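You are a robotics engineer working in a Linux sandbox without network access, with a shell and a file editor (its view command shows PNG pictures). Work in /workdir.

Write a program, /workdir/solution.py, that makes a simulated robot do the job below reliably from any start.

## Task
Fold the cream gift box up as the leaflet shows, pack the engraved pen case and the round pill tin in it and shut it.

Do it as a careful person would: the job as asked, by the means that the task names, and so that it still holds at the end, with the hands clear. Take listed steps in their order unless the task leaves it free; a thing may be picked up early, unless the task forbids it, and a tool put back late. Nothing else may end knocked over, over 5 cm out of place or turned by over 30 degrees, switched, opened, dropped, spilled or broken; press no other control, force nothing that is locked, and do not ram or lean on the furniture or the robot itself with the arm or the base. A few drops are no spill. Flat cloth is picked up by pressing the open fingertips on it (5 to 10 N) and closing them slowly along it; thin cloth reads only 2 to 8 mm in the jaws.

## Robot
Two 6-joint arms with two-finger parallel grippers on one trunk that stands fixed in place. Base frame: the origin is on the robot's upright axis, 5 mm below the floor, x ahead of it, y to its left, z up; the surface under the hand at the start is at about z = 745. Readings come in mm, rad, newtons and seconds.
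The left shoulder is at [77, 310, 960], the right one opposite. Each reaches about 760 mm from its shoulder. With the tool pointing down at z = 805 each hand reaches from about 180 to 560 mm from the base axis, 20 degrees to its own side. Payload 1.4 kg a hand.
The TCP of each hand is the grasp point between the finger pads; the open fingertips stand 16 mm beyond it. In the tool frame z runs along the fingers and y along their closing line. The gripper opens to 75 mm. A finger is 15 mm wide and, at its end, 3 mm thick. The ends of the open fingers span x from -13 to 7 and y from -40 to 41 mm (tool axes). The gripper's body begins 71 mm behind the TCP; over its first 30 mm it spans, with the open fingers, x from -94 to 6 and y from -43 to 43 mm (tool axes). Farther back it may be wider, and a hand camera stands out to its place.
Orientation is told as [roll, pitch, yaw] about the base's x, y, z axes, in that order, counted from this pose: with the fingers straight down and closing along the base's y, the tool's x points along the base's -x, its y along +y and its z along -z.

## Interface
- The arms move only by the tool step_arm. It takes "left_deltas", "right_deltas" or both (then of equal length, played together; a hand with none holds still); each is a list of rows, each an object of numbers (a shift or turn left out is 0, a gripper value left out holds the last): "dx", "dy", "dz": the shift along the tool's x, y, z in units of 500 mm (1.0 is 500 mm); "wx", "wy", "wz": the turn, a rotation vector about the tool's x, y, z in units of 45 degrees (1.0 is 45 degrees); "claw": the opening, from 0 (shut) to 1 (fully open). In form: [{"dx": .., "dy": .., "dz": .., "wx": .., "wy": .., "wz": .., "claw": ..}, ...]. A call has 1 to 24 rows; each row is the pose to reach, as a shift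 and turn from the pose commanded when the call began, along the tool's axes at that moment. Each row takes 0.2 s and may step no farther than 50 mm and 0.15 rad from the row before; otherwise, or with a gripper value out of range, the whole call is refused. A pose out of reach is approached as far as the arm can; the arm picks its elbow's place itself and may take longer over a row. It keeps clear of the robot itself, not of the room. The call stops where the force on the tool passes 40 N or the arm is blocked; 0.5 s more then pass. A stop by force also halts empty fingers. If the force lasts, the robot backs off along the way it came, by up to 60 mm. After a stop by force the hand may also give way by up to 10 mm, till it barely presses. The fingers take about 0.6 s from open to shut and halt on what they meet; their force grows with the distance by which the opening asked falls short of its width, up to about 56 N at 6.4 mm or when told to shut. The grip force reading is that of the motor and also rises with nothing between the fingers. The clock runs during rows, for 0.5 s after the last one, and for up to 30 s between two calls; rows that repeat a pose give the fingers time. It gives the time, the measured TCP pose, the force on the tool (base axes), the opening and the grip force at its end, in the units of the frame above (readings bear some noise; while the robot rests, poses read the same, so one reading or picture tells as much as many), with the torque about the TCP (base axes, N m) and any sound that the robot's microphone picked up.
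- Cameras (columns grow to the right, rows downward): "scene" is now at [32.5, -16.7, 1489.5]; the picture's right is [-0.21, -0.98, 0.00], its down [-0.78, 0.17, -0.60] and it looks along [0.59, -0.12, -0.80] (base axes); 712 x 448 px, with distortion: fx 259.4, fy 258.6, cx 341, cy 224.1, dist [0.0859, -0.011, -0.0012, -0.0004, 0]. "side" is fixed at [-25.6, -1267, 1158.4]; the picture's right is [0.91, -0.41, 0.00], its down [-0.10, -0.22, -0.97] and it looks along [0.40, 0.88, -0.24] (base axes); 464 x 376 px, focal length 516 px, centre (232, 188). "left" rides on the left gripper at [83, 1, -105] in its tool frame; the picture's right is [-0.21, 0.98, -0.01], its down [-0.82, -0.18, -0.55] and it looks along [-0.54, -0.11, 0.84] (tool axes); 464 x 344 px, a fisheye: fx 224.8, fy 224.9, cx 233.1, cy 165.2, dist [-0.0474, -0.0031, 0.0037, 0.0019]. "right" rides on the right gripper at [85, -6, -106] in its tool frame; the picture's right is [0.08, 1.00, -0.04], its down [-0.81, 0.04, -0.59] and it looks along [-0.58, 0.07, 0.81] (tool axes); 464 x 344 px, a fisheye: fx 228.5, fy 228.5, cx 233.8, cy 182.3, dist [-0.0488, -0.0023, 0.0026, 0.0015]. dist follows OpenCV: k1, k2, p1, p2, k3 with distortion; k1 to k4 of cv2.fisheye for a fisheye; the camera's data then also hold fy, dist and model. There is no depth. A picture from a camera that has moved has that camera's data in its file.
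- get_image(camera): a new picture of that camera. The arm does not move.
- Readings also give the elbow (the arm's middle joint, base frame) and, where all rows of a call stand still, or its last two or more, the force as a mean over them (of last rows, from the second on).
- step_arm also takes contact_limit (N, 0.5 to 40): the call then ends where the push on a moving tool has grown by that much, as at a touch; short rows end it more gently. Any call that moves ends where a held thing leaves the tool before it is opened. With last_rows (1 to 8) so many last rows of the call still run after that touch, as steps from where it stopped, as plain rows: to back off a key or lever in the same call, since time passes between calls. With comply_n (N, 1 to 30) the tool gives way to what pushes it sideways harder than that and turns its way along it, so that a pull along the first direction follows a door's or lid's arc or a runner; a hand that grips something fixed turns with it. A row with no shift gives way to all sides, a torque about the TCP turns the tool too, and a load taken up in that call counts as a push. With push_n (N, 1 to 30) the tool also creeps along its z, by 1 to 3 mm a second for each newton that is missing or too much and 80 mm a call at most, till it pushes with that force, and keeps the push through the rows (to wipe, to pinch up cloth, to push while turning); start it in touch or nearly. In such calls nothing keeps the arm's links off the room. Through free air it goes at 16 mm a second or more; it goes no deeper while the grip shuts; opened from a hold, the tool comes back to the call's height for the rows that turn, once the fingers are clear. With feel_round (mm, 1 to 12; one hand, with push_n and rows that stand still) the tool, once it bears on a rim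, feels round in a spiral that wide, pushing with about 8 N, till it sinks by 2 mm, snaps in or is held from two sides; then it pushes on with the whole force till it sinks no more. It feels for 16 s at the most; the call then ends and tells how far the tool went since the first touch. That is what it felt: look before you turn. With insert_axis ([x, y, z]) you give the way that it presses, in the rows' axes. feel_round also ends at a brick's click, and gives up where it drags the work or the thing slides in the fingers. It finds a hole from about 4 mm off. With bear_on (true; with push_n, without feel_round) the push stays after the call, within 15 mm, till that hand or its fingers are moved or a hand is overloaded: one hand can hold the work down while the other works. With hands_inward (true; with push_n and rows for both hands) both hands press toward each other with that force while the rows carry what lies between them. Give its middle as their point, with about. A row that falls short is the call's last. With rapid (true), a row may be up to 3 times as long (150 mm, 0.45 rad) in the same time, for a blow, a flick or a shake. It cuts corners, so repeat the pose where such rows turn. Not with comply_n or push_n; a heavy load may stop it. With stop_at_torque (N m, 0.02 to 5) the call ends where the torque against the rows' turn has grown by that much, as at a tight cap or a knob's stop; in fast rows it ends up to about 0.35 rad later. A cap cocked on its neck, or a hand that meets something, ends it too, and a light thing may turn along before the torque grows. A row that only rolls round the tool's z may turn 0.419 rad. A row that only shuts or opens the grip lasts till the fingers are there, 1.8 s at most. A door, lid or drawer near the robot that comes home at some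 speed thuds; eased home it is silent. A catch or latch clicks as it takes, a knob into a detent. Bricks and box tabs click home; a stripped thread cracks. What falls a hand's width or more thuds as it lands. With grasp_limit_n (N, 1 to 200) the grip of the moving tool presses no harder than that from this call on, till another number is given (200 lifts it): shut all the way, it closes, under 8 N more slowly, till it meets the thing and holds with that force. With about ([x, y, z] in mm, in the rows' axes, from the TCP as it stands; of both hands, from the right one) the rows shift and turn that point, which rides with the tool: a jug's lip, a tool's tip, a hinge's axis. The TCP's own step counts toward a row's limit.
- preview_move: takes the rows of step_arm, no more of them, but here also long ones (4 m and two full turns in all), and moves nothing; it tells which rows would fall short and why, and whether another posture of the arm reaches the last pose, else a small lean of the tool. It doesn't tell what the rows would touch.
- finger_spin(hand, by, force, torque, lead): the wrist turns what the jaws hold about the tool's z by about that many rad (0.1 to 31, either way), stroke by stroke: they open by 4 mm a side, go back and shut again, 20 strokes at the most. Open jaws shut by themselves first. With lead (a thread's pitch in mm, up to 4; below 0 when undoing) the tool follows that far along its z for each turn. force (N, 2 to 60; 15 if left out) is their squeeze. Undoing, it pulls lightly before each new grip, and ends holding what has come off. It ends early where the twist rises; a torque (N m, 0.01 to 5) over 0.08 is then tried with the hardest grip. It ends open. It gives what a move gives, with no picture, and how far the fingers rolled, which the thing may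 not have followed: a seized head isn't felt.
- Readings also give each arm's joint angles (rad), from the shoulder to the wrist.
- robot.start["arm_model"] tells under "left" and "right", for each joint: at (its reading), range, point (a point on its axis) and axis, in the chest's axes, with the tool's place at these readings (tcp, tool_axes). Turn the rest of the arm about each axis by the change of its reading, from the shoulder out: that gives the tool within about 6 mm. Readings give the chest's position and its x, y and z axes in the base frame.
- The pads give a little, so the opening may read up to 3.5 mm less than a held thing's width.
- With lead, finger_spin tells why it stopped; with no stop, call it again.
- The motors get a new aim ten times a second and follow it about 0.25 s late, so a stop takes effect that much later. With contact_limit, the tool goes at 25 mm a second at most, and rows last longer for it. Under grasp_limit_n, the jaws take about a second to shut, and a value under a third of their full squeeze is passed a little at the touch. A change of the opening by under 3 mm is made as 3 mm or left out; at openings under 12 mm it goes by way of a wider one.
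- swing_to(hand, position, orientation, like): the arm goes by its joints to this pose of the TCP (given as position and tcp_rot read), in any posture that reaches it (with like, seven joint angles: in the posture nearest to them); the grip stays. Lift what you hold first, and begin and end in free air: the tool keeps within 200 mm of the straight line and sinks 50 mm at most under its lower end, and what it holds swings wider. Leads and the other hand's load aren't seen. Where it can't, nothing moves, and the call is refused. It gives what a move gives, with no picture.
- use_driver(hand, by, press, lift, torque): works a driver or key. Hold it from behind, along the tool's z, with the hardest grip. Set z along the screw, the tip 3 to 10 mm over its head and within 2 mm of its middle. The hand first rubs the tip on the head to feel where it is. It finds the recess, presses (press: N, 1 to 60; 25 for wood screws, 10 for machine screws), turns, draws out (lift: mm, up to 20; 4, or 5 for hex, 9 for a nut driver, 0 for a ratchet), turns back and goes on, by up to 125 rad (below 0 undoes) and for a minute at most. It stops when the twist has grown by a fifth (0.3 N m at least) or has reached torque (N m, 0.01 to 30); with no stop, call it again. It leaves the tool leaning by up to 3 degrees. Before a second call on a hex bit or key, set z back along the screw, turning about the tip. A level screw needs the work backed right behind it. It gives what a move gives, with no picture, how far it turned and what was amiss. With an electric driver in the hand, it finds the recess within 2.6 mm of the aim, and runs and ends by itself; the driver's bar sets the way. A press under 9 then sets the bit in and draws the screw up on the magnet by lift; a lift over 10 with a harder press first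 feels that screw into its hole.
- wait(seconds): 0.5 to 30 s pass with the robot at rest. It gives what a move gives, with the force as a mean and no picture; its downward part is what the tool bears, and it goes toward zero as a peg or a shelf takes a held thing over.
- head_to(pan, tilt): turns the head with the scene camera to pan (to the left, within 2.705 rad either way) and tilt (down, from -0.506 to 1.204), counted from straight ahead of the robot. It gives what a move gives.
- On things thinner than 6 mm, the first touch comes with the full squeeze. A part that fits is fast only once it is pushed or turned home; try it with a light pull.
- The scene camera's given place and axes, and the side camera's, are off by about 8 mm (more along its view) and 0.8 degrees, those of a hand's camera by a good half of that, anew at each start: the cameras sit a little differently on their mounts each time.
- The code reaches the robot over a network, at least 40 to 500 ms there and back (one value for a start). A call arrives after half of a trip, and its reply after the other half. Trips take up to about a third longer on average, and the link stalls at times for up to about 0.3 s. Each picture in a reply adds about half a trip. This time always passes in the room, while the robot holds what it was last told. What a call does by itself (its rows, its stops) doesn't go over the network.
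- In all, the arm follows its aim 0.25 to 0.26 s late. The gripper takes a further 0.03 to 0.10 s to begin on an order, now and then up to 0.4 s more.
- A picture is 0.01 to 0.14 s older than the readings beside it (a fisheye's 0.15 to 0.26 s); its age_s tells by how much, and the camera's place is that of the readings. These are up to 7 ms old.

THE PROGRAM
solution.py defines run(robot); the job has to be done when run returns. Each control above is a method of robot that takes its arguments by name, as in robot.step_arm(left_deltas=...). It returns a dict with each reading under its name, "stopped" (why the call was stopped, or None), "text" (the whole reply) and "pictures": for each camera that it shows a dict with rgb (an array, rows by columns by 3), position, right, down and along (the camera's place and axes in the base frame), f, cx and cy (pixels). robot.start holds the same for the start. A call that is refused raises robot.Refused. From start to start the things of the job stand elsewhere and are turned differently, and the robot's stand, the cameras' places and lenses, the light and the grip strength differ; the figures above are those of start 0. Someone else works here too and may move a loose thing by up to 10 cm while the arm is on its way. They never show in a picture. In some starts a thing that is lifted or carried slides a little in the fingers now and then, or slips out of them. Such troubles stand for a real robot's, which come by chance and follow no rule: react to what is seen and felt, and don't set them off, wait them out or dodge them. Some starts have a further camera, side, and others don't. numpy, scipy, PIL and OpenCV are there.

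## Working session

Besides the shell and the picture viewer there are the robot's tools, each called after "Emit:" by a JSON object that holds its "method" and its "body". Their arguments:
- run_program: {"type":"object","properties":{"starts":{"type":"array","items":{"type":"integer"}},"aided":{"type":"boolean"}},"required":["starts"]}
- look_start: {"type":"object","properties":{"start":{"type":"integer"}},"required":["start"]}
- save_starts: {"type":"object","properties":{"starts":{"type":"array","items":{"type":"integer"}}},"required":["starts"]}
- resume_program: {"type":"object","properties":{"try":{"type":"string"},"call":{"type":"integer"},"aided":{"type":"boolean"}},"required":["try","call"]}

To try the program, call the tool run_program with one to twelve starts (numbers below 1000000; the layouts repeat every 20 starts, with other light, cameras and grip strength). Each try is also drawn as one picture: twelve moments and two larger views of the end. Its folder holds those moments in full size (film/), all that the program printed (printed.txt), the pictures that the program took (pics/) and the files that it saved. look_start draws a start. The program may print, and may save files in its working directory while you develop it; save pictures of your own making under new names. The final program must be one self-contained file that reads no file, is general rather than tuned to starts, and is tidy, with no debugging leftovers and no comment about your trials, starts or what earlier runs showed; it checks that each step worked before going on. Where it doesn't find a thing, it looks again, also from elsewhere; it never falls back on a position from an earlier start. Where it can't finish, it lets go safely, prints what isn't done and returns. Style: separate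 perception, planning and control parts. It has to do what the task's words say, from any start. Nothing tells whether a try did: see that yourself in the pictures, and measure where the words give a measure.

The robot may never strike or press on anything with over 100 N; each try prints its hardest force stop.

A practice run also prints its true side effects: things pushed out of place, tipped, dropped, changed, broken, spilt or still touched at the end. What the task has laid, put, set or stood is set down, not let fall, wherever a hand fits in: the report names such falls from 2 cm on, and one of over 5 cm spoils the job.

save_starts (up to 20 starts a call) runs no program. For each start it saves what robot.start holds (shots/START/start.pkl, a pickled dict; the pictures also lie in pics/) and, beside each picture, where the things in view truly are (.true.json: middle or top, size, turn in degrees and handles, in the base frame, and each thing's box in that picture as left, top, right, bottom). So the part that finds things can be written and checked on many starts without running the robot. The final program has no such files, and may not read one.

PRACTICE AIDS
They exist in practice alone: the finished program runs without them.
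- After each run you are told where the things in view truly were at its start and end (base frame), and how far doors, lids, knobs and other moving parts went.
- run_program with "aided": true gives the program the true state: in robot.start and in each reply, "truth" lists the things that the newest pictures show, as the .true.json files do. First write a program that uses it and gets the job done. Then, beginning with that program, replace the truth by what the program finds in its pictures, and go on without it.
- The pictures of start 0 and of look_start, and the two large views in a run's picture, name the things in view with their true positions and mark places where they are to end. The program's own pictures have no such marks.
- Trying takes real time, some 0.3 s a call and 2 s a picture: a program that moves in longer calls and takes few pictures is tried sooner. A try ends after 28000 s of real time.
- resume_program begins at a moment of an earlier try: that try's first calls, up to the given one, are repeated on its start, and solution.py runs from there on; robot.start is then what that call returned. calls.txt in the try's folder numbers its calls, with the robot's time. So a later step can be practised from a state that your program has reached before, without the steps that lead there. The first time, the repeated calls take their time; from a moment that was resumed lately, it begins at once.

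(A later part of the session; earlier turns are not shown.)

```bash
cd /workdir && ls dev && wc -l dev/*.py && cat dev/mk && ls tries 2>/dev/null | tail -5; ls
```

```text
act.py
attic
cal_data.py
cam.py
ctl.py
dry.py
final.py
job.py
kin.py
lab.py
last
layouts.pkl
layouts2.pkl
looks2.pkl
mk
mont.py
off.py
out
plan.py
raw15.pkl
raw2.pkl
see.py
shape.py
sim.py
simall
tr.py
   213 dev/act.py
     1 dev/cal_data.py
    47 dev/cam.py
   122 dev/ctl.py
    36 dev/dry.py
  1978 dev/final.py
   195 dev/job.py
   186 dev/kin.py
    89 dev/lab.py
    19 dev/mont.py
    62 dev/off.py
   548 dev/plan.py
   433 dev/see.py
   234 dev/shape.py
    62 dev/sim.py
    12 dev/tr.py
  4237 total
cd /workdir/dev; cat kin.py shape.py cam.py see.py plan.py ctl.py act.py job.py > /workdir/dev/final.py; cat final.py "$@" > ../solution.py
dev
old
pics
runs
shots
solution.py
start0
```

```bash
cd /workdir/dev && cat kin.py shape.py
```

```text
"""Folds a flat mailer box, packs a pen case and a pill tin in it and shuts it.

The parts, in order: models of the arms and the box, perception, planning, control and the job.
Lengths are in mm and forces in N; the angles of creases and of a hand's lean are in degrees.
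"""
from contextlib import contextmanager, suppress
from functools import cached_property, partial
from itertools import islice, product

import cv2
import numpy as np
from scipy.spatial.transform import Rotation as Rot
from scipy.stats import siegelslopes

# ======================================================================================
# Models: the arms
# ======================================================================================

HANDS = ("left", "right")
EX, EY, EZ = np.eye(3)
TOOL_DOWN = np.diag([-1.0, 1.0, -1.0])
TOOL_AT_ZERO = np.array([[0, 0, 1], [0, 1, 0], [-1, 0, 0]], float)
JOINT_RANGE = np.array([[-2.583, 3.019], [-1.536, 2.059], [0.035, 3.054],
                        [-1.536, 1.536], [0.035, 3.107], [-2.059, 2.059]])
JOINT_STIFFNESS = np.array([80.0, 80.0, 80.0, 40.0, 10.0, 10.0]) * 1000
TIP = np.array([0.0, 0.0, 16.0])
OPENING = 75.0


def other(hand):
    return HANDS[hand == "left"]


def unit(v):
    v = np.asarray(v, float)
    return v / max(np.linalg.norm(v), 1e-12)


def turn(axis, angle):
    (x, y, z), s, c = axis.tolist(), float(np.sin(angle)), float(np.cos(angle))
    k = 1 - c
    return np.array([[k * x * x + c, k * x * y - s * z, k * x * z + s * y],
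                     [k * x * y + s * z, k * y * y + c, k * y * z - s * x],
                     [k * x * z - s * y, k * y * z + s * x, k * z * z + c]])


def tilt(axis, degrees):
    return turn(axis, np.radians(degrees))


def pointing(z, y):
    """The tool's axes with the fingers along z and closing along y."""
    z = unit(z)
    y = unit(y - z * np.dot(y, z))
    return np.column_stack([np.cross(y, z), y, z])


def rotvec(rot):
    return Rot.from_matrix(rot).as_rotvec()


def from_rotvec(v):
    return turn(unit(v), np.linalg.norm(v))


def from_rpy(rpy):
    return Rot.from_euler("xyz", rpy).as_matrix() @ TOOL_DOWN


def to_rpy(rot):
    return Rot.from_matrix(rot @ TOOL_DOWN).as_euler("xyz")


def chain(hand, q):
    """The joints' points and axes, and the tool's pose."""
    s = 1.0 if hand == "right" else -1.0
    base = np.array([60.0, -300.0 * s, 960.0])
    pan = turn(EZ, s * q[0])
    shoulder = base + pan @ [20, 0, 0]
    elbow = shoulder + pan @ turn(EY, q[1]) @ [0, 0, 264]
    cuff = elbow + pan @ turn(EY, q[1] + q[2] - np.pi / 2) @ [245, 0, 60]
    pitched = pan @ turn(EY, q[1] + q[2] + q[3] - np.pi / 2)
    wrist = cuff + pitched @ [74, 0, 0]
    rot = pitched @ turn(EZ, -s * (q[4] - np.pi / 2)) @ turn(EX, s * q[5]) @ TOOL_AT_ZERO
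    points = np.array([base, shoulder, elbow, cuff, wrist, wrist])
    axes = np.array([s * EZ, pan[:, 1], pan[:, 1], pan[:, 1], -s * pitched[:, 2], s * rot[:, 2]])
    return points, axes, wrist + rot @ [44, 0, 166.3], rot


def forward(hand, q):
    return chain(hand, q)[2:]


def levers(hand, q, point):
    """How far a point of the tool (tool axes) moves for a radian of each joint."""
    points, axes, pos, rot = chain(hand, q)
    arms = pos + rot @ point - points
    return axes[:, [1, 2, 0]] * arms[:, [2, 0, 1]] - axes[:, [2, 0, 1]] * arms[:, [1, 2, 0]]


def inverse(hand, pos, rot):
    """Joint angles for a tool pose (or a list of them), and by how many mm the arm could stretch farther."""
    s = 1.0 if hand == "right" else -1.0
    x, y, z = (pos - rot @ [44, 0, 166.3] - [60.0, -300.0 * s, 960.0]).T
    pan, m = np.arctan2(y, x), (rot @ TOOL_AT_ZERO.T).T
    ahead, across = np.cos(pan) * m[:, 0] + np.sin(pan) * m[:, 1], np.cos(pan) * m[:, 1] - np.sin(pan) * m[:, 0]
    pitch = np.arctan2(-m[0, 2], ahead[0])
    yaw = np.arctan2(across[0], np.hypot(across[1], across[2]))
    roll = np.arctan2(-across[2], across[1])
    out, up = np.hypot(x, y) - 20 - 74 * np.cos(pitch), z + 74 * np.sin(pitch)
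    span, upper, fore = np.hypot(out, up), 264.0, np.hypot(245, 60)
    lean = np.arccos(np.clip((span ** 2 + upper ** 2 - fore ** 2) / (2 * span * upper), -1, 1))
    bend = np.arccos(np.clip((span ** 2 - upper ** 2 - fore ** 2) / (2 * upper * fore), -1, 1))
    q2 = np.arctan2(out, up) - lean
    q3 = bend + np.arctan2(60, 245)
    q = np.array([s * pan, q2, q3, pitch - q2 - q3 + np.pi / 2, np.pi / 2 - s * yaw, s * roll])
    return q.T, upper + fore - span


class Aim:
    """Where a hand is to be: the point between its fingertips, its axes, opening and push."""

    def __init__(self, tip, rot, gap=0.0, push=(0.0, 0.0, 0.0)):
        self.tip, self.rot = np.array(tip, float), rot
        self.gap, self.push = float(gap), np.array(push, float)

    @property
    def pos(self):
        return self.tip - self.rot @ TIP

    def but(self, **changes):
        return Aim(**{**vars(self), **changes})

    def moved(self, shift):
        return self.but(tip=self.tip + shift)

    def relaxed(self):
        return Aim(self.tip, self.rot, self.gap)

    def toward(self, end, share):
        return Aim(self.tip + (end.tip - self.tip) * share,
                   self.rot @ from_rotvec(rotvec(self.rot.T @ end.rot) * share),
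                   self.gap + (end.gap - self.gap) * share,
                   self.push + (end.push - self.push) * share)

    def angle_to(self, end):
        return np.linalg.norm(rotvec(self.rot.T @ end.rot))


class ArmModel:
    """Where the tool and its camera truly are, for given motor readings."""

    SPREAD = np.r_[[0.04] * 6, [6.0] * 3, [0.02] * 3, [0.012] * 3, [0.002] * 6, [2.5] * 3, [0.007] * 3]
    USUAL = np.r_[np.zeros(12), 0.005, 0.012, 0.01, 0.004, 0, 0, 0, 0.0007, 0.001, np.zeros(6)]
    MIDDLE = np.array([380.0, 0.0, 780.0])

    def __init__(self, hand):
        self.hand = hand
        self.set(np.zeros(len(self.SPREAD)))

    def set(self, scores):
        self.scores = np.array(scores, float)
        x = self.USUAL + self.scores * self.SPREAD
        self.offset, self.shift, self.tilt = x[:6], x[6:9], from_rotvec(x[9:12])
        self.sag, self.play = np.r_[0, x[12:15], 0, 0], x[15:21]
        self.camera_shift, self.camera_tilt = x[21:24], from_rotvec(x[24:27])

    def weight(self, q):
        return -levers(self.hand, q, [-40, 0, -110])[:, 2] / 400

    def pose(self, q, drive=0.0, weight=None):
        weight = self.weight(q) if weight is None else weight
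        pos, rot = forward(self.hand, q + self.offset + self.sag * weight - self.play * drive)
        return self.MIDDLE + self.shift + self.tilt @ (pos - self.MIDDLE), self.tilt @ rot

    def rough_joints(self, pos, rot):
        q, spare = inverse(self.hand, self.MIDDLE + (pos - self.MIDDLE - self.shift) @ self.tilt, self.tilt.T @ rot)
        return q - self.offset, spare

    def joints(self, aim):
        q, spare = self.rough_joints(aim.pos, aim.rot)
        return q - self.sag * self.weight(q), spare

    def aim(self, q, gap, drive=0.0):
        pos, rot = self.pose(q, drive)
        return Aim(pos + rot @ TIP, rot, gap)


def beads(start, end, count, radius):
    shares = np.arange(count)[:, None] / max(count - 1, 1)
    return (1 - shares) * [*start, radius] + shares * [*end, radius]


def finger_balls(side):
    rows = []
    for depth, count in ((3, 2), (14, 3), (28, 4), (45, 4), (65, 4)):
        half = 1.5 + 0.115 * depth
        rows.append(beads([7 - half, side * half, 16 - depth], [half - 8 - 1.05 * depth, side * half, 16 - depth], count, half))
    return np.vstack(rows + [[[-92, side * 9, -56, 10]]])


FINGER_BALLS = np.vstack([finger_balls(1), finger_balls(-1)])
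FINGERS = len(FINGER_BALLS)
HAND_BALLS = np.vstack([beads([x, -29, -86], [x, 29, -86], 3, 19) for x in (-8, -44, -80)]
                       + [beads([-44, 0, -120], [-44, 0, -180], 3, 34), beads([0, 0, -150], [62, 0, -120], 4, 10),
                          [[88, 0, -112, 21]]])


def hand_balls(aim):
    balls = np.vstack([FINGER_BALLS, HAND_BALLS])
    balls[:FINGERS, 1] += np.sign(balls[:FINGERS, 1]) * aim.gap / 2
    balls[:, :3] = aim.pos + balls[:, :3] @ aim.rot.T
    return balls


def arm_balls(hand, q, aim):
    """The arm's shape as balls (x, y, z, radius), the fingers first."""
    points, axes = chain(hand, q)[:2]
    shoulder, elbow, cuff, wrist = points[1:5]
    knee = elbow + turn(axes[1], q[1] + q[2] - np.pi / 2) @ [0, 0, 60]
    motor = wrist + axes[4] * (55 if hand == "left" else -55)
    return np.vstack([hand_balls(aim), beads(motor, cuff, 3, 38), beads(cuff, knee, 7, 32),
                      beads(elbow, (elbow + shoulder) / 2, 3, 48)])


def apart(one, two):
    """The gap between two sets of balls; the first may be a list of such sets."""
    square = (one[..., :3] ** 2).sum(-1)[..., None] + (two[:, :3] ** 2).sum(1) - 2 * one[..., :3] @ two[:, :3].T
    return (np.sqrt(np.maximum(square, 0)) - one[..., 3:] - two[:, 3]).min((-2, -1))


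# ======================================================================================
# Models: the box and the things
# ======================================================================================

CARD = 3.2
STRIP = 2 * CARD
TABS = (0.15, 0.41)


class Panel:
    """A flat part of the blank. Its axes: x away from its crease, y along it, z to the box's inside."""

    def __init__(self, parent, hinge, out, outline):
        self.parent = parent
        self.hinge = np.array([*hinge, 0.0])
        self.axes = np.column_stack([[*out, 0], np.cross(EZ, [*out, 0]), EZ]).astype(float)
        outline = (np.array(outline, float) - hinge) @ self.axes[:2, :2]
        middle = outline - outline.mean(0)
        self.outline = outline[np.argsort(np.arctan2(middle[:, 1], middle[:, 0]))]
        self.length = self.outline[:, 0].max()
        normals, offsets = borders(self.outline)
        self.planes = np.vstack([np.resize(np.column_stack([normals, 0 * offsets, offsets]), (5, 4)), [0, 0, 1, 0]])


def cut_panels(width, depth, height):
    """The blank's panels, with x across the box and y toward its front wall."""
    a, b, h = width / 2, depth / 2, height
    lid, flap, rim, wing = -b - h, -b - h - depth + 10, b + h + STRIP, a - 4.3
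    ear, ear_end, tall = b - 3.3, b - 3 + 0.313 * width, a + h - 1.5

    def both(*points):
        return [(s * x, y) for x, y in points for s in (1, -1)]

    panels = {"base": Panel(None, (0, 0), (1, 0), both((a, b), (a, -b))),
              "front": Panel("base", (0, b), (0, 1), both((a, b), (a, b + h))),
              "top": Panel("front", (0, b + h), (0, 1), both((a - 3, b + h), (a - 3, rim))),
              "inner": Panel("top", (0, rim), (0, 1), both((a - 3, rim), (a - 5, rim + h - 0.4))),
              "back": Panel("base", (0, -b), (0, -1), both((a - 2, -b), (a - 2, lid))),
              "lid": Panel("back", (0, lid), (0, -1), both((wing, lid), (wing, flap))),
              "flap": Panel("lid", (0, flap), (0, -1), both((a - 10, flap), (a - 21.5, flap - h + 9)))}
    for s, mark in ((1, "+"), (-1, "-")):
        for name, parent, hinge, out, outline in (
                ("side", "base", (a, 0), (1, 0), [(a, ear), (a + h, ear), (a + h, -ear), (a, -ear)]),
                ("front ear", "side" + mark, (a + h / 2, ear), (0, 1),
                 [(a + 3, ear), (a + 3, ear_end), (tall - 10, ear_end), (tall, ear_end - 20), (tall, ear)]),
                ("back ear", "side" + mark, (a + h / 2, -ear), (0, -1),
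                 [(a + 3, -ear), (a + 3, lid - 2), (tall - 10, lid - 2), (tall, lid + 19), (tall, -ear)]),
                ("wing", "lid", (wing, (lid + flap) / 2), (1, 0),
                 [(wing, lid - 3), (wing + 19, lid - 15), (wing + h - 8.5, lid - 47), (wing + h - 8.5, flap + 23),
                  (wing, flap + 7.5)])):
            panels[name + mark] = Panel(parent, *(np.multiply(p, (s, 1)) for p in (hinge, out, outline)))
    return panels


class Box:
    """The blank: its size, where its base lies, and each crease's angle in degrees."""

    def __init__(self, size, origin, yaw, angles=None, panels=None):
        self.size, self.origin, self.yaw = np.array(size, float), np.array(origin, float), yaw
        self.rot = turn(EZ, yaw)
        self.panels = panels or cut_panels(*size)
        self.angles = {**dict.fromkeys(self.panels, 0.0), **(angles or {})}
        tipped, arm = self.rot @ turn(EX, -np.radians(self.angles["base"])), EY * self.size[1] / 2
        self.frames = {"base": (self.origin + EZ * CARD / 2 + (tipped - self.rot) @ arm, tipped)}

    def folded(self, angles):
        return Box(self.size, self.origin, self.yaw, {**self.angles, **angles}, self.panels)

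    def toward(self, end, share):
        angles = {name: a + (end.angles[name] - a) * share for name, a in self.angles.items()}
        return Box(self.size, self.origin + (end.origin - self.origin) * share,
                   self.yaw + (end.yaw - self.yaw) * share, angles, self.panels)

    def placed(self, origin, yaw):
        return Box(self.size, origin, yaw, self.angles, self.panels)

    def frame(self, name):
        if name not in self.frames:
            panel = self.panels[name]
            parent = self.panels[panel.parent]
            origin, rot = self.frame(panel.parent)
            flat = rot @ parent.axes.T
            self.frames[name] = (origin + flat @ (panel.hinge - parent.hinge),
                                 flat @ panel.axes @ turn(EY, -np.radians(self.angles[name])))
        return self.frames[name]

    def point(self, name, local):
        origin, rot = self.frame(name)
        return origin + np.asarray(local, float) @ rot.T

    def corners(self, name):
        outline = self.panels[name].outline
        return self.point(name, np.column_stack([outline, np.zeros(len(outline))]))

    def slabs(self):
        return [np.vstack([self.corners(name) + self.frame(name)[1][:, 2] * side for side in (CARD / 2, -CARD / 2)])
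                for name in self.panels]

    def slope(self, name):
        """How far a panel has turned from flat, together with the panels that it hangs on."""
        return self.angles[name] + (self.slope(self.panels[name].parent) if name != "base" else 0)

    def lift(self, name):
        """How high a panel's free edge is off the table."""
        return self.point(name, [self.panels[name].length, 0, -CARD / 2])[2] - self.origin[2]

    def flat_axes(self, name):
        return self.rot @ self.panels[name].axes

    @cached_property
    def lying(self):
        return [name for name in self.panels if self.corners(name)[:, 2].max() < self.origin[2] + 7]

    @cached_property
    def planes(self):
        normals = [panel.planes[:, :3] @ self.frame(name)[1].T for name, panel in self.panels.items()]
        offsets = [panel.planes[:, 3] + n @ self.frame(name)[0] for n, (name, panel) in zip(normals, self.panels.items())]
        return np.stack(normals, 1), np.stack(offsets, 1)[..., None]

    @cached_property
    def balls(self):
        corners = [self.corners(name) for name in self.panels]
        return np.vstack([beads(a, b, int(np.linalg.norm(b - a) / 30) + 2, 2)[1:]
                          for c in corners for a, b in zip(c, np.roll(c, 1, 0))])

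    def heights(self, points):
        """How far points lie beyond the five edges and the face of each panel."""
        normals, offsets = self.planes
        return normals @ points.T - offsets

    def distances(self, points):
        heights = self.heights(points)
        return np.hypot(np.maximum(heights[:5].max(0), 0), heights[5]) - CARD / 2

    def hit(self, eye, points):
        """At what share of the way from the eye to each point the card is first met."""
        start = self.heights(eye[None])
        ways = self.heights(points.reshape(-1, 3)) - start + 1e-9
        shares = (np.array([CARD / 2, -CARD / 2])[:, None, None] - start[5]) / ways[5]
        inside = (start[:5] + shares[:, None] * ways[:5]).max(1) < 0
        return np.where(inside & (shares > 0), shares, np.inf).min((0, 1)).reshape(points.shape[:-1])


class Thing:
    """A flat thing with rounded ends: its length, width and height, and the middle of its underside."""

    def __init__(self, size, centre=(400, 0, 745), yaw=0.0):
        self.size, self.centre, self.yaw = np.array(size, float), np.array(centre, float), yaw
        self.rot, self.round = turn(EZ, yaw), size[0] == size[1]
        self.reach = self.rot[:, 0] * (size[0] - size[1]) / 2
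        middle = self.centre + EZ * (size[2] - size[1] / 2)
        self.balls = beads(middle - self.reach, middle + self.reach, 1 if self.round else 7, size[1] / 2 + 3)

    def placed(self, centre, yaw):
        return Thing(self.size, centre, yaw)

    def corners(self):
        angles = np.arange(20) * np.pi / 10
        ring = np.column_stack([np.cos(angles), np.sin(angles), 0 * angles]) * (self.size[1] / 2 - 1)
        return np.vstack([self.centre + ring + end * self.reach + EZ * self.size[2] * level for end in (1, -1) for level in (0.35, 0.85)])


THINGS = {"pen case": Thing((140, 34, 20)), "pill tin": Thing((54, 54, 19))}


def borders(outline):
    edges = np.roll(outline, -1, 0) - outline
    normals = edges[:, ::-1] * [1, -1] / np.linalg.norm(edges, axis=1)[:, None]
    return normals, (outline * normals).sum(1)


def beyond(flat, outline):
    """How far points lie outside a convex, anticlockwise outline (below 0 inside)."""
    normals, offsets = borders(outline)
    return (flat @ normals.T - offsets).max(-1)


class World:
    """What is known of the box, the table and the things to pack."""

    def __init__(self):
        self.box = self.table = None
        self.things = {}
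        self.doubt = 25.0

    def without_things(self):
        bare = World()
        bare.box, bare.table, bare.doubt = self.box, self.table, self.doubt
        return bare
```

```bash
cd /workdir/dev && cat cam.py see.py
```

```text
# ======================================================================================
# Perception
# ======================================================================================

class Camera:
    """A picture with its lens and its place: rot has the columns right, down, along."""

    def __init__(self, pic):
        self.rgb = np.asarray(pic["rgb"])
        self.pos = np.array(pic["position"], float)
        u, _, vt = np.linalg.svd(np.column_stack([pic["right"], pic["down"], pic["along"]]))
        self.rot = u @ vt
        self.focal = np.array([pic["f"], pic.get("fy", pic["f"])], float)
        self.centre = np.array([pic["cx"], pic["cy"]], float) - 0.5
        self.dist = np.zeros(5) if pic.get("dist") is None else np.array(pic["dist"], float)
        self.fisheye = pic.get("model") == "fisheye"

    def pixels(self, local):
        k = self.dist
        if self.fisheye:
            r = np.maximum(np.hypot(local[..., 0], local[..., 1]), 1e-9)
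            a = np.minimum(np.arctan2(r, local[..., 2]), 1.6)
            a2 = a * a
            bent = a * (1 + a2 * (k[0] + a2 * (k[1] + a2 * (k[2] + a2 * k[3]))))
            flat = local[..., :2] * (bent / r)[..., None]
        else:
            depth = np.maximum(local[..., 2], np.hypot(local[..., 0], local[..., 1]) / 2.2 + 1e-9)
            x, y = local[..., 0] / depth, local[..., 1] / depth
            r2 = x * x + y * y
            g = 1 + r2 * (k[0] + r2 * (k[1] + r2 * k[4]))
            flat = np.stack([x * g + 2 * k[2] * x * y + k[3] * (r2 + 2 * x * x),
                             y * g + k[2] * (r2 + 2 * y * y) + 2 * k[3] * x * y], -1)
        return flat * self.focal + self.centre

    def project(self, points):
        return self.pixels((np.asarray(points, float) - self.pos) @ self.rot)

    def rays(self, pixels):
        flat = ((np.asarray(pixels, float).reshape(-1, 1, 2) - self.centre) / self.focal)
        if self.fisheye:
            flat = cv2.fisheye.undistortPoints(flat, np.eye(3), self.dist[:4])
        else:
            flat = cv2.undistortPoints(flat, np.eye(3), self.dist)
        local = np.column_stack([flat.reshape(-1, 2), np.ones(len(flat))])
        return (local / np.linalg.norm(local, axis=1)[:, None]) @ self.rot.T


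def sample(image, pixels):
    at = np.asarray(pixels, np.float32).reshape(len(pixels), -1, 2)
    values = cv2.remap(image, at, None, cv2.INTER_LINEAR)
    return values.reshape(pixels.shape[:-1] + image.shape[2:])


def grid(*axes):
    return np.stack(np.meshgrid(*axes, indexing="ij"), -1).astype(float)


def split(values):
    """The level that best parts some values into two groups."""
    values = np.sort(values)
    low = np.arange(1, len(values))
    sums = np.cumsum(values - values.mean())[:-1]
    return values[np.argmax(sums ** 2 / (low * (len(values) - low)))]


class Picture(Camera):
    """A picture whose pixels are sorted into the pale card and the warmer, darker table top."""

    def __init__(self, pic, height):
        super().__init__(pic)
        self.rgb, self.bloom = self.rgb.astype(np.float32), 0.0
        self.smooth = cv2.GaussianBlur(self.rgb, (0, 0), 0.8)
        work = grid(np.arange(230, 560, 8), np.arange(-450, 450, 8), [height]).reshape(-1, 3)
        colours = sample(self.smooth, self.project(work))
        colours = np.vstack([colours[colours.sum(1) > 45], [[90, 50, 40], [200, 200, 180]]])
        redness = colours[:, 0] / (colours.sum(1) + 20)
        warm = redness > split(redness)
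        self.table, rest = np.median(colours[warm], 0), colours[~warm]
        self.card = np.median(rest[rest.sum(1) > 0.7 * np.percentile(rest.sum(1), 92)], 0)
        weights = np.array([-self.table[1:].sum() / self.table[0], 1, 1])
        weights = (weights / max(self.card @ weights, 20)).astype(np.float32)
        self.pale = self.rgb @ weights
        self.light = self.rgb.sum(-1) / np.float32(self.card.sum())
        lit = self.smooth.sum(-1) / np.float32(self.card.sum())
        self.vote = np.clip((self.smooth @ weights / np.maximum(lit, 0.1) - 0.55) * 4, -1, np.clip(lit * 6 - 1.5, 0, 1))


class HandPicture(Picture):
    """A picture from a hand's camera, whose true place follows from the arm's model."""

    def __init__(self, pic, height, model, q, drive):
        super().__init__(pic, height)
        pos, rot = forward(model.hand, q)
        self.mount = rot.T @ (self.pos - pos), rot.T @ self.rot
        self.model, self.posture = model, (q, drive, model.weight(q))
        self.locate()

    def locate(self):
        pos, rot = self.model.pose(*self.posture)
        self.pos = pos + rot @ (self.mount[0] + self.model.camera_shift)
        self.rot = rot @ self.model.camera_tilt @ self.mount[1]


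class Rim:
    """Points spread along the edges of all panels."""

    def __init__(self, box, spacing=6.0):
        self.blend, self.outward, cuts = {}, {}, []
        flat = box.folded(dict.fromkeys(box.angles, 0.0))
        for name, panel in box.panels.items():
            corners, rows, outward = np.eye(len(panel.outline)), [], []
            for i, edge in enumerate(np.roll(panel.outline, -1, 0) - panel.outline):
                count = int(np.linalg.norm(edge) / spacing)
                for share in (np.arange(count) + 0.5) / max(count, 1):
                    row = corners[i] * (1 - share) + corners[(i + 1) % len(corners)] * share
                    x, y = row @ panel.outline
                    if not (name == "inner" and x > panel.length - 1 and TABS[0] < abs(y) / box.size[0] < TABS[1]):
                        rows.append(row)
                        outward.append(unit([edge[1], -edge[0], 0]))
            self.blend[name], self.outward[name] = np.array(rows), np.array(outward)
        points, outward, _ = self.on(flat)
        self.cut = flat.distances(points + outward).min(0) > 0.5 - CARD / 2

    def points(self, box):
        return np.vstack([blend @ box.corners(name) for name, blend in self.blend.items()])

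    def on(self, box):
        axes = {name: box.frame(name)[1] for name in self.blend}
        return (self.points(box), np.vstack([out @ axes[name].T for name, out in self.outward.items()]),
                np.vstack([np.tile(axes[name][:, 2], (len(out), 1)) for name, out in self.outward.items()]))

    def seen(self, box, camera):
        """Which points lie on the box's outline, and which on a cut edge in front of other card."""
        points, outward, normal = self.on(box)
        distance = np.linalg.norm(points - camera.pos, axis=1)[:, None]
        view = (points - camera.pos) / distance
        face, edge = (view * normal).sum(1)[:, None], (view * outward).sum(1)[:, None]
        across = (outward * face - normal * edge) * np.sign(face) / np.maximum(np.hypot(face, edge), 1e-6)
        shift = normal * np.sign(face) * np.where(edge < 0, CARD / 2, -CARD / 2)
        reach = across * 3 * distance / camera.focal[0]
        probes = [points + shift + across * 0.6, points + shift + reach, points - reach, points + outward * 0.3]
        close, outer, inner, own = box.hit(camera.pos, np.array(probes))
        outline = np.isinf(close) & np.isinf(outer) & np.isfinite(inner)
        ridge = self.cut & (edge[:, 0] < -0.4) & (own > 0.999) & np.isfinite(outer) & np.isfinite(inner)
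        return outline, ridge, shift * outline[:, None], np.cross(normal, outward), across


class Edges:
    """Where a picture shows the box's edges, looked for within some pixels of where they are expected."""

    def __init__(self, rim, box, picture, reach):
        outline, ridge, shift, along, across = rim.seen(box, picture)
        points = rim.points(box) + shift
        pixels = picture.project(points)
        tangent = picture.project(points + along) - pixels
        normal = tangent[:, ::-1] * [1, -1] / np.maximum(np.linalg.norm(tangent, axis=1), 1e-9)[:, None]
        normal *= np.sign(((picture.project(points + across) - pixels) * normal).sum(1))[:, None]
        steps = np.arange(-reach - 3, reach + 3.1, 0.5)
        probes = (pixels[:, None, None] + normal[:, None, None] * steps[:, None, None]
                  + tangent[:, None, None] * np.linspace(-2.5, 2.5, 3)[:, None])
        pale, light, vote = (sample(image, probes).mean(2) for image in (picture.pale, picture.light, picture.vote))
        drop = pale[:, 4:-8] - pale[:, 8:-4]
        dip = ((light[:, 2:-10] + light[:, 10:-2]) / 2 - light[:, 6:-6]) / np.maximum(light.mean(1)[:, None], 0.1)
        on_table = (vote[:, 1:-11] > -0.2) & (vote[:, 12:] < -0.3)
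        on_card = np.minimum(light[:, 2:-10], light[:, 10:-2]) > 1.04 * light[:, 6:-6]
        strength = np.where(outline[:, None], drop, dip)
        rated = strength * np.where(outline[:, None], on_table, on_card & ridge[:, None])
        best, rows = np.clip(rated.argmax(1), 1, rated.shape[1] - 2), np.arange(len(points))
        before, peak, after = (strength[rows, best + k] for k in (-1, 0, 1))
        offset = steps[6 + best] + 0.25 * np.clip((after - before) / np.maximum(2 * peak - before - after, 1e-6), -2, 2)
        framed = (probes.min((1, 2)) > 0).all(1) & (probes.max((1, 2)) < np.array(picture.pale.shape[::-1]) - 1).all(1)
        self.found = (rated[rows, best] > 0.1) & framed
        self.share = (self.found & outline).sum() / max((framed & outline).sum(), 1)
        self.pixels, self.normal = (pixels + normal * offset[:, None])[self.found], normal[self.found]
        self.shift, self.outline, self.picture = shift[self.found], outline[self.found], picture

    def misses(self, points):
        pixels = self.picture.project(points[self.found] + self.shift)
        return ((pixels - self.pixels) * self.normal).sum(1) + self.picture.bloom * self.outline


def fit(misses, start, noise, rounds=4):
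    """Robust least squares for unknowns that are scaled to be about 0 plus or minus 1."""
    x, unit_steps = np.array(start, float), np.eye(len(start))
    for _ in range(rounds):
        now = misses(x) / noise
        slopes = np.column_stack([(misses(x + step * 1e-3) / noise - now) / 1e-3 for step in unit_steps])
        change = np.zeros(len(x))
        for _ in range(6):
            weighted = slopes.T / (1 + 3 * (now + slopes @ change) ** 2)
            change = -np.linalg.solve(weighted @ slopes + unit_steps, weighted @ now + x)
        x += change
    return x


class TopView:
    """A picture redrawn on the table's plane, as seen from above."""

    STEP, CORNER, SHAPE = 2.0, np.array([100.0, -760.0]), (400, 760)

    def __init__(self, picture, height):
        self.picture, self.height = picture, height
        self.points = grid(*(c + self.STEP * np.arange(n) for c, n in zip(self.CORNER, self.SHAPE)), [height])[:, :, 0]
        pixels = picture.project(self.points)
        self.rgb, self.vote = sample(picture.smooth, pixels), sample(picture.vote, pixels)
        self.shown = sample(np.ones_like(picture.vote), pixels) > 0.99

    def keep(self, mask):
        self.shown &= mask
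        self.vote *= self.shown

    def hide(self, balls):
        """Leaves out what some balls cover."""
        mask, eye = np.zeros(self.SHAPE, np.uint8), self.picture.pos
        balls = balls[balls[:, 2] < eye[2] - 30]
        stretch = (eye[2] - self.height) * np.linalg.norm(balls[:, :3] - eye, axis=1) / (eye[2] - balls[:, 2]) ** 2
        for cell, radius in zip(self.cells(balls[:, :3]).astype(int).tolist(), (balls[:, 3] + 5) * stretch / self.STEP):
            cv2.circle(mask, cell, int(radius), 1, -1)
        self.keep(mask == 0)

    def cells(self, points):
        eye = self.picture.pos
        ground = eye + (points - eye) * ((self.height - eye[2]) / (points[:, 2] - eye[2]))[:, None]
        return ((ground[:, :2] - self.CORNER) / self.STEP)[:, ::-1]

    def drawn(self, solids):
        """What some convex solids, each given by its corners, cover."""
        mask = np.zeros(self.SHAPE, np.uint8)
        for corners in solids:
            cv2.fillConvexPoly(mask, cv2.convexHull(np.round(self.cells(corners) * 16).astype(np.int32)), 1, shift=4)
        return mask

    def hull(self, mask):
        cells = cv2.convexHull(np.argwhere(mask).astype(np.int32))
        return cv2.approxPolyDP(cells, 1.5, True)[:, 0] * self.STEP + self.CORNER

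    def search(self, votes, solids, ring, coarse=1):
        """The shift at which some solids cover the most votes, with the fewest in a ring round them."""
        mask = self.drawn(solids)
        pattern = 2.0 * mask - cv2.dilate(mask, disc(ring / self.STEP))
        x, y, w, h = cv2.boundingRect((pattern != 0).astype(np.uint8))
        if min(w, h) < 4:
            return -np.inf, np.zeros(3)
        pattern = pattern[y:y + h:coarse, x:x + w:coarse].astype(np.float32)
        scores = cv2.matchTemplate(np.pad(votes, 30)[::coarse, ::coarse].astype(np.float32), pattern, cv2.TM_CCORR)
        cell = np.array(np.unravel_index(scores.argmax(), scores.shape)) * coarse - 30 - (y, x)
        return scores.max() / np.abs(pattern).sum(), np.r_[cell * self.STEP, 0]


def disc(radius):
    return cv2.getStructuringElement(cv2.MORPH_ELLIPSE, (2 * int(radius) + 1,) * 2)


def largest(mask, radius):
    """The largest patch of a mask, without its parts that are thinner than a disc."""
    count, labels, stats, _ = cv2.connectedComponentsWithStats(cv2.morphologyEx(mask.astype(np.uint8), cv2.MORPH_OPEN, disc(radius)))
    return labels == (1 + stats[1:, cv2.CC_STAT_AREA].argmax() if count > 1 else -1)


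def search_box(view, box, turns):
    """The best place for a box of a known shape, and how well it fits there (1 at most)."""
    tries = [box.placed(box.origin, box.yaw + np.radians(angle)) for angle in turns]
    (score, shift), box = max(((view.search(view.vote, b.slabs(), 20, 2), b) for b in tries), key=lambda t: t[0][0])
    return box.placed(box.origin + shift, box.yaw), score


def search_folds(view, rim, box, loose):
    """Tries each crease at all its angles; loose tells by how many degrees each may be off."""
    picture, expected = view.picture, box.angles
    filled = cv2.morphologyEx(picture.light, cv2.MORPH_CLOSE, disc(2))
    lines = cv2.GaussianBlur(np.minimum(1 - picture.light / np.maximum(filled, 0.1), 0.3), (0, 0), 0.8)

    def score(shape):
        ridge = rim.seen(shape, picture)[1]
        dark = sample(lines, picture.project(rim.points(shape)))[ridge] - 0.06
        doubt = sum(min(((shape.angles[name] - expected[name]) / loose[name]) ** 2, 6) for name in loose)
        return view.vote[view.drawn(shape.slabs()) > 0].sum() + 60 * dark.sum() - 12 * doubt

    for name in sorted(loose, key=loose.get, reverse=True):
        angles = np.r_[box.angles[name], np.arange(0, 115, 4 if loose[name] > 5 else 8)]
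        box = max((box.folded({name: angle}) for angle in angles), key=score)
    return box


def fit_box(picture, rim, box, loose):
    """Brings the box's edges onto the picture's."""
    spread = np.r_[15, 15, 0.08, list(loose.values())]

    def shape(x):
        x = x * spread
        angles = {name: max(box.angles[name] + change, -3) for name, change in zip(loose, x[3:])}
        return box.placed(box.origin + [x[0], x[1], 0], box.yaw + x[2]).folded(angles)

    x = np.zeros(len(spread))
    for reach in (4, 3, 2, 1.5):
        edges = Edges(rim, shape(x), picture, reach)
        x = fit(lambda x, edges=edges: edges.misses(rim.points(shape(x))), x, reach / 2, 2)
    return shape(x)


def misfit(view, box):
    """The area in square cm where the table shows in place of card, and that where card shows beside the box."""
    mask = view.drawn(box.slabs())
    missing = (cv2.erode(mask, disc(1)) > 0) & (view.vote < -0.5) & (view.rgb.sum(-1) > 0.5 * view.picture.table.sum())
    extra = (cv2.dilate(mask, disc(15)) > cv2.dilate(mask, disc(2))) & (view.vote > 0.8)
    return np.array([missing.sum(), extra.sum()]) * view.STEP ** 2 / 100


class Table:
    """The table top's outline, the part of the picture that shows it, and the leaflet that stands on it."""

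    def __init__(self, view, box):
        blank = cv2.dilate(view.drawn(box.slabs()), disc(5)) > 0
        top = largest(((view.vote < 0) | blank) & (view.rgb.sum(-1) > 0.3 * view.picture.table.sum()), 14)
        top &= self.beyond_near_edge(view, top, blank)
        self.outline = view.hull(top & ~blank)
        within = beyond(view.points[..., :2], self.outline) < -4
        board = largest(within & (view.vote > 0.3) & ~blank, 12)
        self.bare = within & (cv2.dilate(board.astype(np.uint8), disc(6)) == 0)
        self.leaflet = self.stand(view, board) if board.sum() * view.STEP ** 2 > 9000 else None

    @staticmethod
    def beyond_near_edge(view, top, blank):
        """Cuts off the table's legs, which show below its near edge."""
        x, y = view.points[..., 0], view.points[..., 1]
        first, columns = top.argmax(0), np.arange(top.shape[1])
        open_edge = top.any(0) & ~blank[first, columns] & (abs(y[0]) < 420)
        slope, start = siegelslopes(x[first, columns][open_edge], y[0, open_edge])
        return x > start + slope * y - 3

    @staticmethod
    def stand(view, board):
        """A plate that rises from the leaflet's lower edge: its middle, axes and half size."""
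        hull = view.hull(board)
        sides = np.roll(hull, -1, 0) - hull
        along = unit([*sides[sides[:, 1].argmin()], 0])
        back = np.cross(EZ, along)
        points = view.points[board]
        foot = points[points @ back < (points @ back).min() + 30] @ along
        up = unit(EZ + 0.3 * back)
        middle = back * ((points @ back).min() - 4) + along * (foot.min() + foot.max()) / 2 + EZ * view.height + up * 155
        return middle, np.column_stack([along, up, np.cross(along, up)]), np.array([np.ptp(foot) / 2 + 10, 175, 0])


def search_thing(view, where, thing):
    """The best place for a thing among what differs from the ground round it, and how well it fits there."""
    ground = cv2.medianBlur(np.clip(view.rgb, 0, 255).astype(np.uint8), 81).astype(np.float32) + 1
    shade = np.clip((view.rgb * ground).sum(-1) / (ground ** 2).sum(-1), 0.55, 1.15)[..., None]
    odd = np.linalg.norm(view.rgb - shade * ground, axis=-1) / np.linalg.norm(shade * ground, axis=-1)
    golden = (view.rgb[..., 1] > 1.15 * ground[..., 1]) & (view.rgb[..., 2] / view.picture.card[2] < 0.9 * view.rgb[..., 1] / view.picture.card[1])
    votes = np.where(where, np.clip(odd / 0.09 - 1.6, -1, 1), -0.3)
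    votes = np.where((golden == thing.round) & (votes > 0), votes * (-0.3 if thing.round else 0.6), votes)
    tries = [thing.placed(thing.centre, yaw) for yaw in np.arange(0, np.pi, np.pi if thing.round else np.pi / 60)]
    (score, shift), thing = max(((view.search(votes, [t.corners()], 10), t) for t in tries), key=lambda t: t[0][0])
    thing = thing.placed(thing.centre + shift, thing.yaw)
    score, shift = view.search(votes, [thing.corners()], 10)
    return thing.placed(thing.centre + shift, thing.yaw), score


def calibrate(box, scene, views):
    """Fits the blank's size and place, the head camera's place and the arms' errors to all pictures at once.

    Also tells what share of the blank's outline was found in each picture.
    """
    rim, models = Rim(box), list({view.model.hand: view.model for view in views}.values())
    spread = np.r_[[15.0, 15, 5], [30, 30, 12], 0.1, [8.0] * 3, [0.012] * 3, [0.5] * 3]
    told_pos, told_rot = scene.pos, scene.rot

    def apply(x):
        size, shift, yaw, place, tilt, bloom = np.split(x[:len(spread)] * spread, [3, 6, 7, 10, 13])
        scene.pos, scene.rot, scene.bloom = told_pos + place, from_rotvec(tilt) @ told_rot, bloom[2]
        for model, scores in zip(models, x[len(spread):].reshape(-1, len(ArmModel.SPREAD))):
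            model.set(scores)
        for view in views:
            view.locate()
            view.bloom = bloom[HANDS.index(view.model.hand)]
        return Box(box.size + size, box.origin + shift, box.yaw + yaw[0], box.angles)

    def misses(x):
        points = rim.points(apply(x))
        return np.concatenate([e.misses(points) for e in edges])

    x = np.zeros(len(spread) + len(models) * len(ArmModel.SPREAD))
    for reach in (45, 30, 20, 12, 8, 5, 3, 2, 2):
        shape = apply(x)
        edges = [Edges(rim, shape, scene, min(reach, 8))] + [Edges(rim, shape, view, reach) for view in views]
        x = fit(misses, x, reach / 2, 1)
    return apply(x), np.array([e.share for e in edges])


class Eyes:
    """Takes pictures and keeps the world up to date from them."""

    def __init__(self, robot, arms, world):
        self.robot, self.arms, self.world = robot, arms, world
        self.height, self.first, self.rim = 745.0, None, None

    def shot(self, camera):
        return self.robot.get_image(camera=camera)["pictures"][camera]

    def through(self, hand):
        return HandPicture(self.shot(hand), self.height, self.arms.models[hand], self.arms.q[hand], self.arms.pull(hand))

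    def overview(self):
        picture = Picture(self.shot("scene"), self.height)
        picture.pos, picture.rot, picture.bloom = self.first.pos, self.first.rot, self.first.bloom
        return self.from_above(picture)

    def from_above(self, picture):
        view = TopView(picture, self.height)
        view.keep(self.world.table.bare)
        for hand in HANDS:
            view.hide(self.arms.balls(hand))
        return view

    def box_view(self):
        view = self.overview()
        for thing in self.world.things.values():
            view.hide(thing.balls)
        return view

    def find_blank(self):
        for pan, nod in ((0, 1.1), (0.25, 1.0), (-0.25, 1.0)):
            self.robot.head_to(pan=pan, tilt=nod)
            self.robot.wait(seconds=1)
            shot = self.shot("scene")
            view, finds = TopView(Picture(shot, self.height), self.height), []
            for yaw in (0, np.pi):
                box = search_box(view, Box((195, 175, 51), (420, 0, self.height), yaw), range(-88, 90, 4))[0]
                picture = Picture(shot, self.height)
                finds.append((*calibrate(box, picture, []), picture))
            box, share, self.first = max(finds, key=lambda find: find[1][0])
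            if share[0] > 0.5:
                self.adopt(box)
                return True
        return False

    def learn(self, views):
        box, shares = calibrate(self.world.box, self.first, views)
        hands = np.array([view.model.hand for view in views])
        if all(np.median(shares[1:][hands == hand]) > 0.45 for hand in HANDS):
            self.adopt(box)
            self.world.doubt = 0.0

    def adopt(self, box):
        self.height, self.rim = box.origin[2], Rim(box)
        self.world.box, self.world.table = box, Table(TopView(self.first, self.height), box)

    def box_moved(self):
        return misfit(self.box_view(), self.world.box)[0] > 9

    def track(self, expected):
        """Finds the box again: it may be as a move was to leave it, as it was before, or otherwise."""
        before, view, finds = self.world.box, self.box_view(), []
        changed = {name: 12.0 for name, angle in expected.angles.items() if angle != before.angles[name]}
        loose = {name: changed.get(name, 1.5) for name in before.panels if name != "base"}
        for turns, searched in ((range(-10, 11, 2), changed), (range(-60, 61, 3), loose)):
            for box, _ in sorted((search_box(view, guess, turns) for guess in {expected, before}), key=lambda find: -find[1]):
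                box = search_folds(view, self.rim, fit_box(view.picture, self.rim, box, {}), searched)
                finds.append(fit_box(view.picture, self.rim, box, {n: s for n, s in loose.items() if n in changed or box.angles[n]}))
                self.world.box = min(finds, key=lambda find: misfit(view, find).sum())
                if misfit(view, self.world.box).sum() < 7:
                    return

    def find_thing(self, name, hand=None, near=None):
        """Looks for a thing from the head or from a hand, everywhere or near a guess."""
        view, box = self.from_above(self.through(hand)) if hand else self.overview(), self.world.box
        if near:
            view.keep(cv2.dilate(view.drawn([near.corners()]), disc(20)) > 0)
        for thing in (thing for known, thing in self.world.things.items() if known != name):
            view.hide(thing.balls)
        base, *rest = box.slabs()
        view.keep((cv2.dilate(view.drawn(rest), disc(2)) == 0))
        thing, score = search_thing(view, view.shown, THINGS[name].placed((near.centre if near else box.origin), 0))
        if score > 0.3:
            inside = (np.abs((thing.centre - box.origin) @ box.rot)[:2] < box.size[:2] / 2).all()
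            self.world.things[name] = thing.placed([*thing.centre[:2], self.height + CARD * inside], thing.yaw)
        return score > 0.3
```

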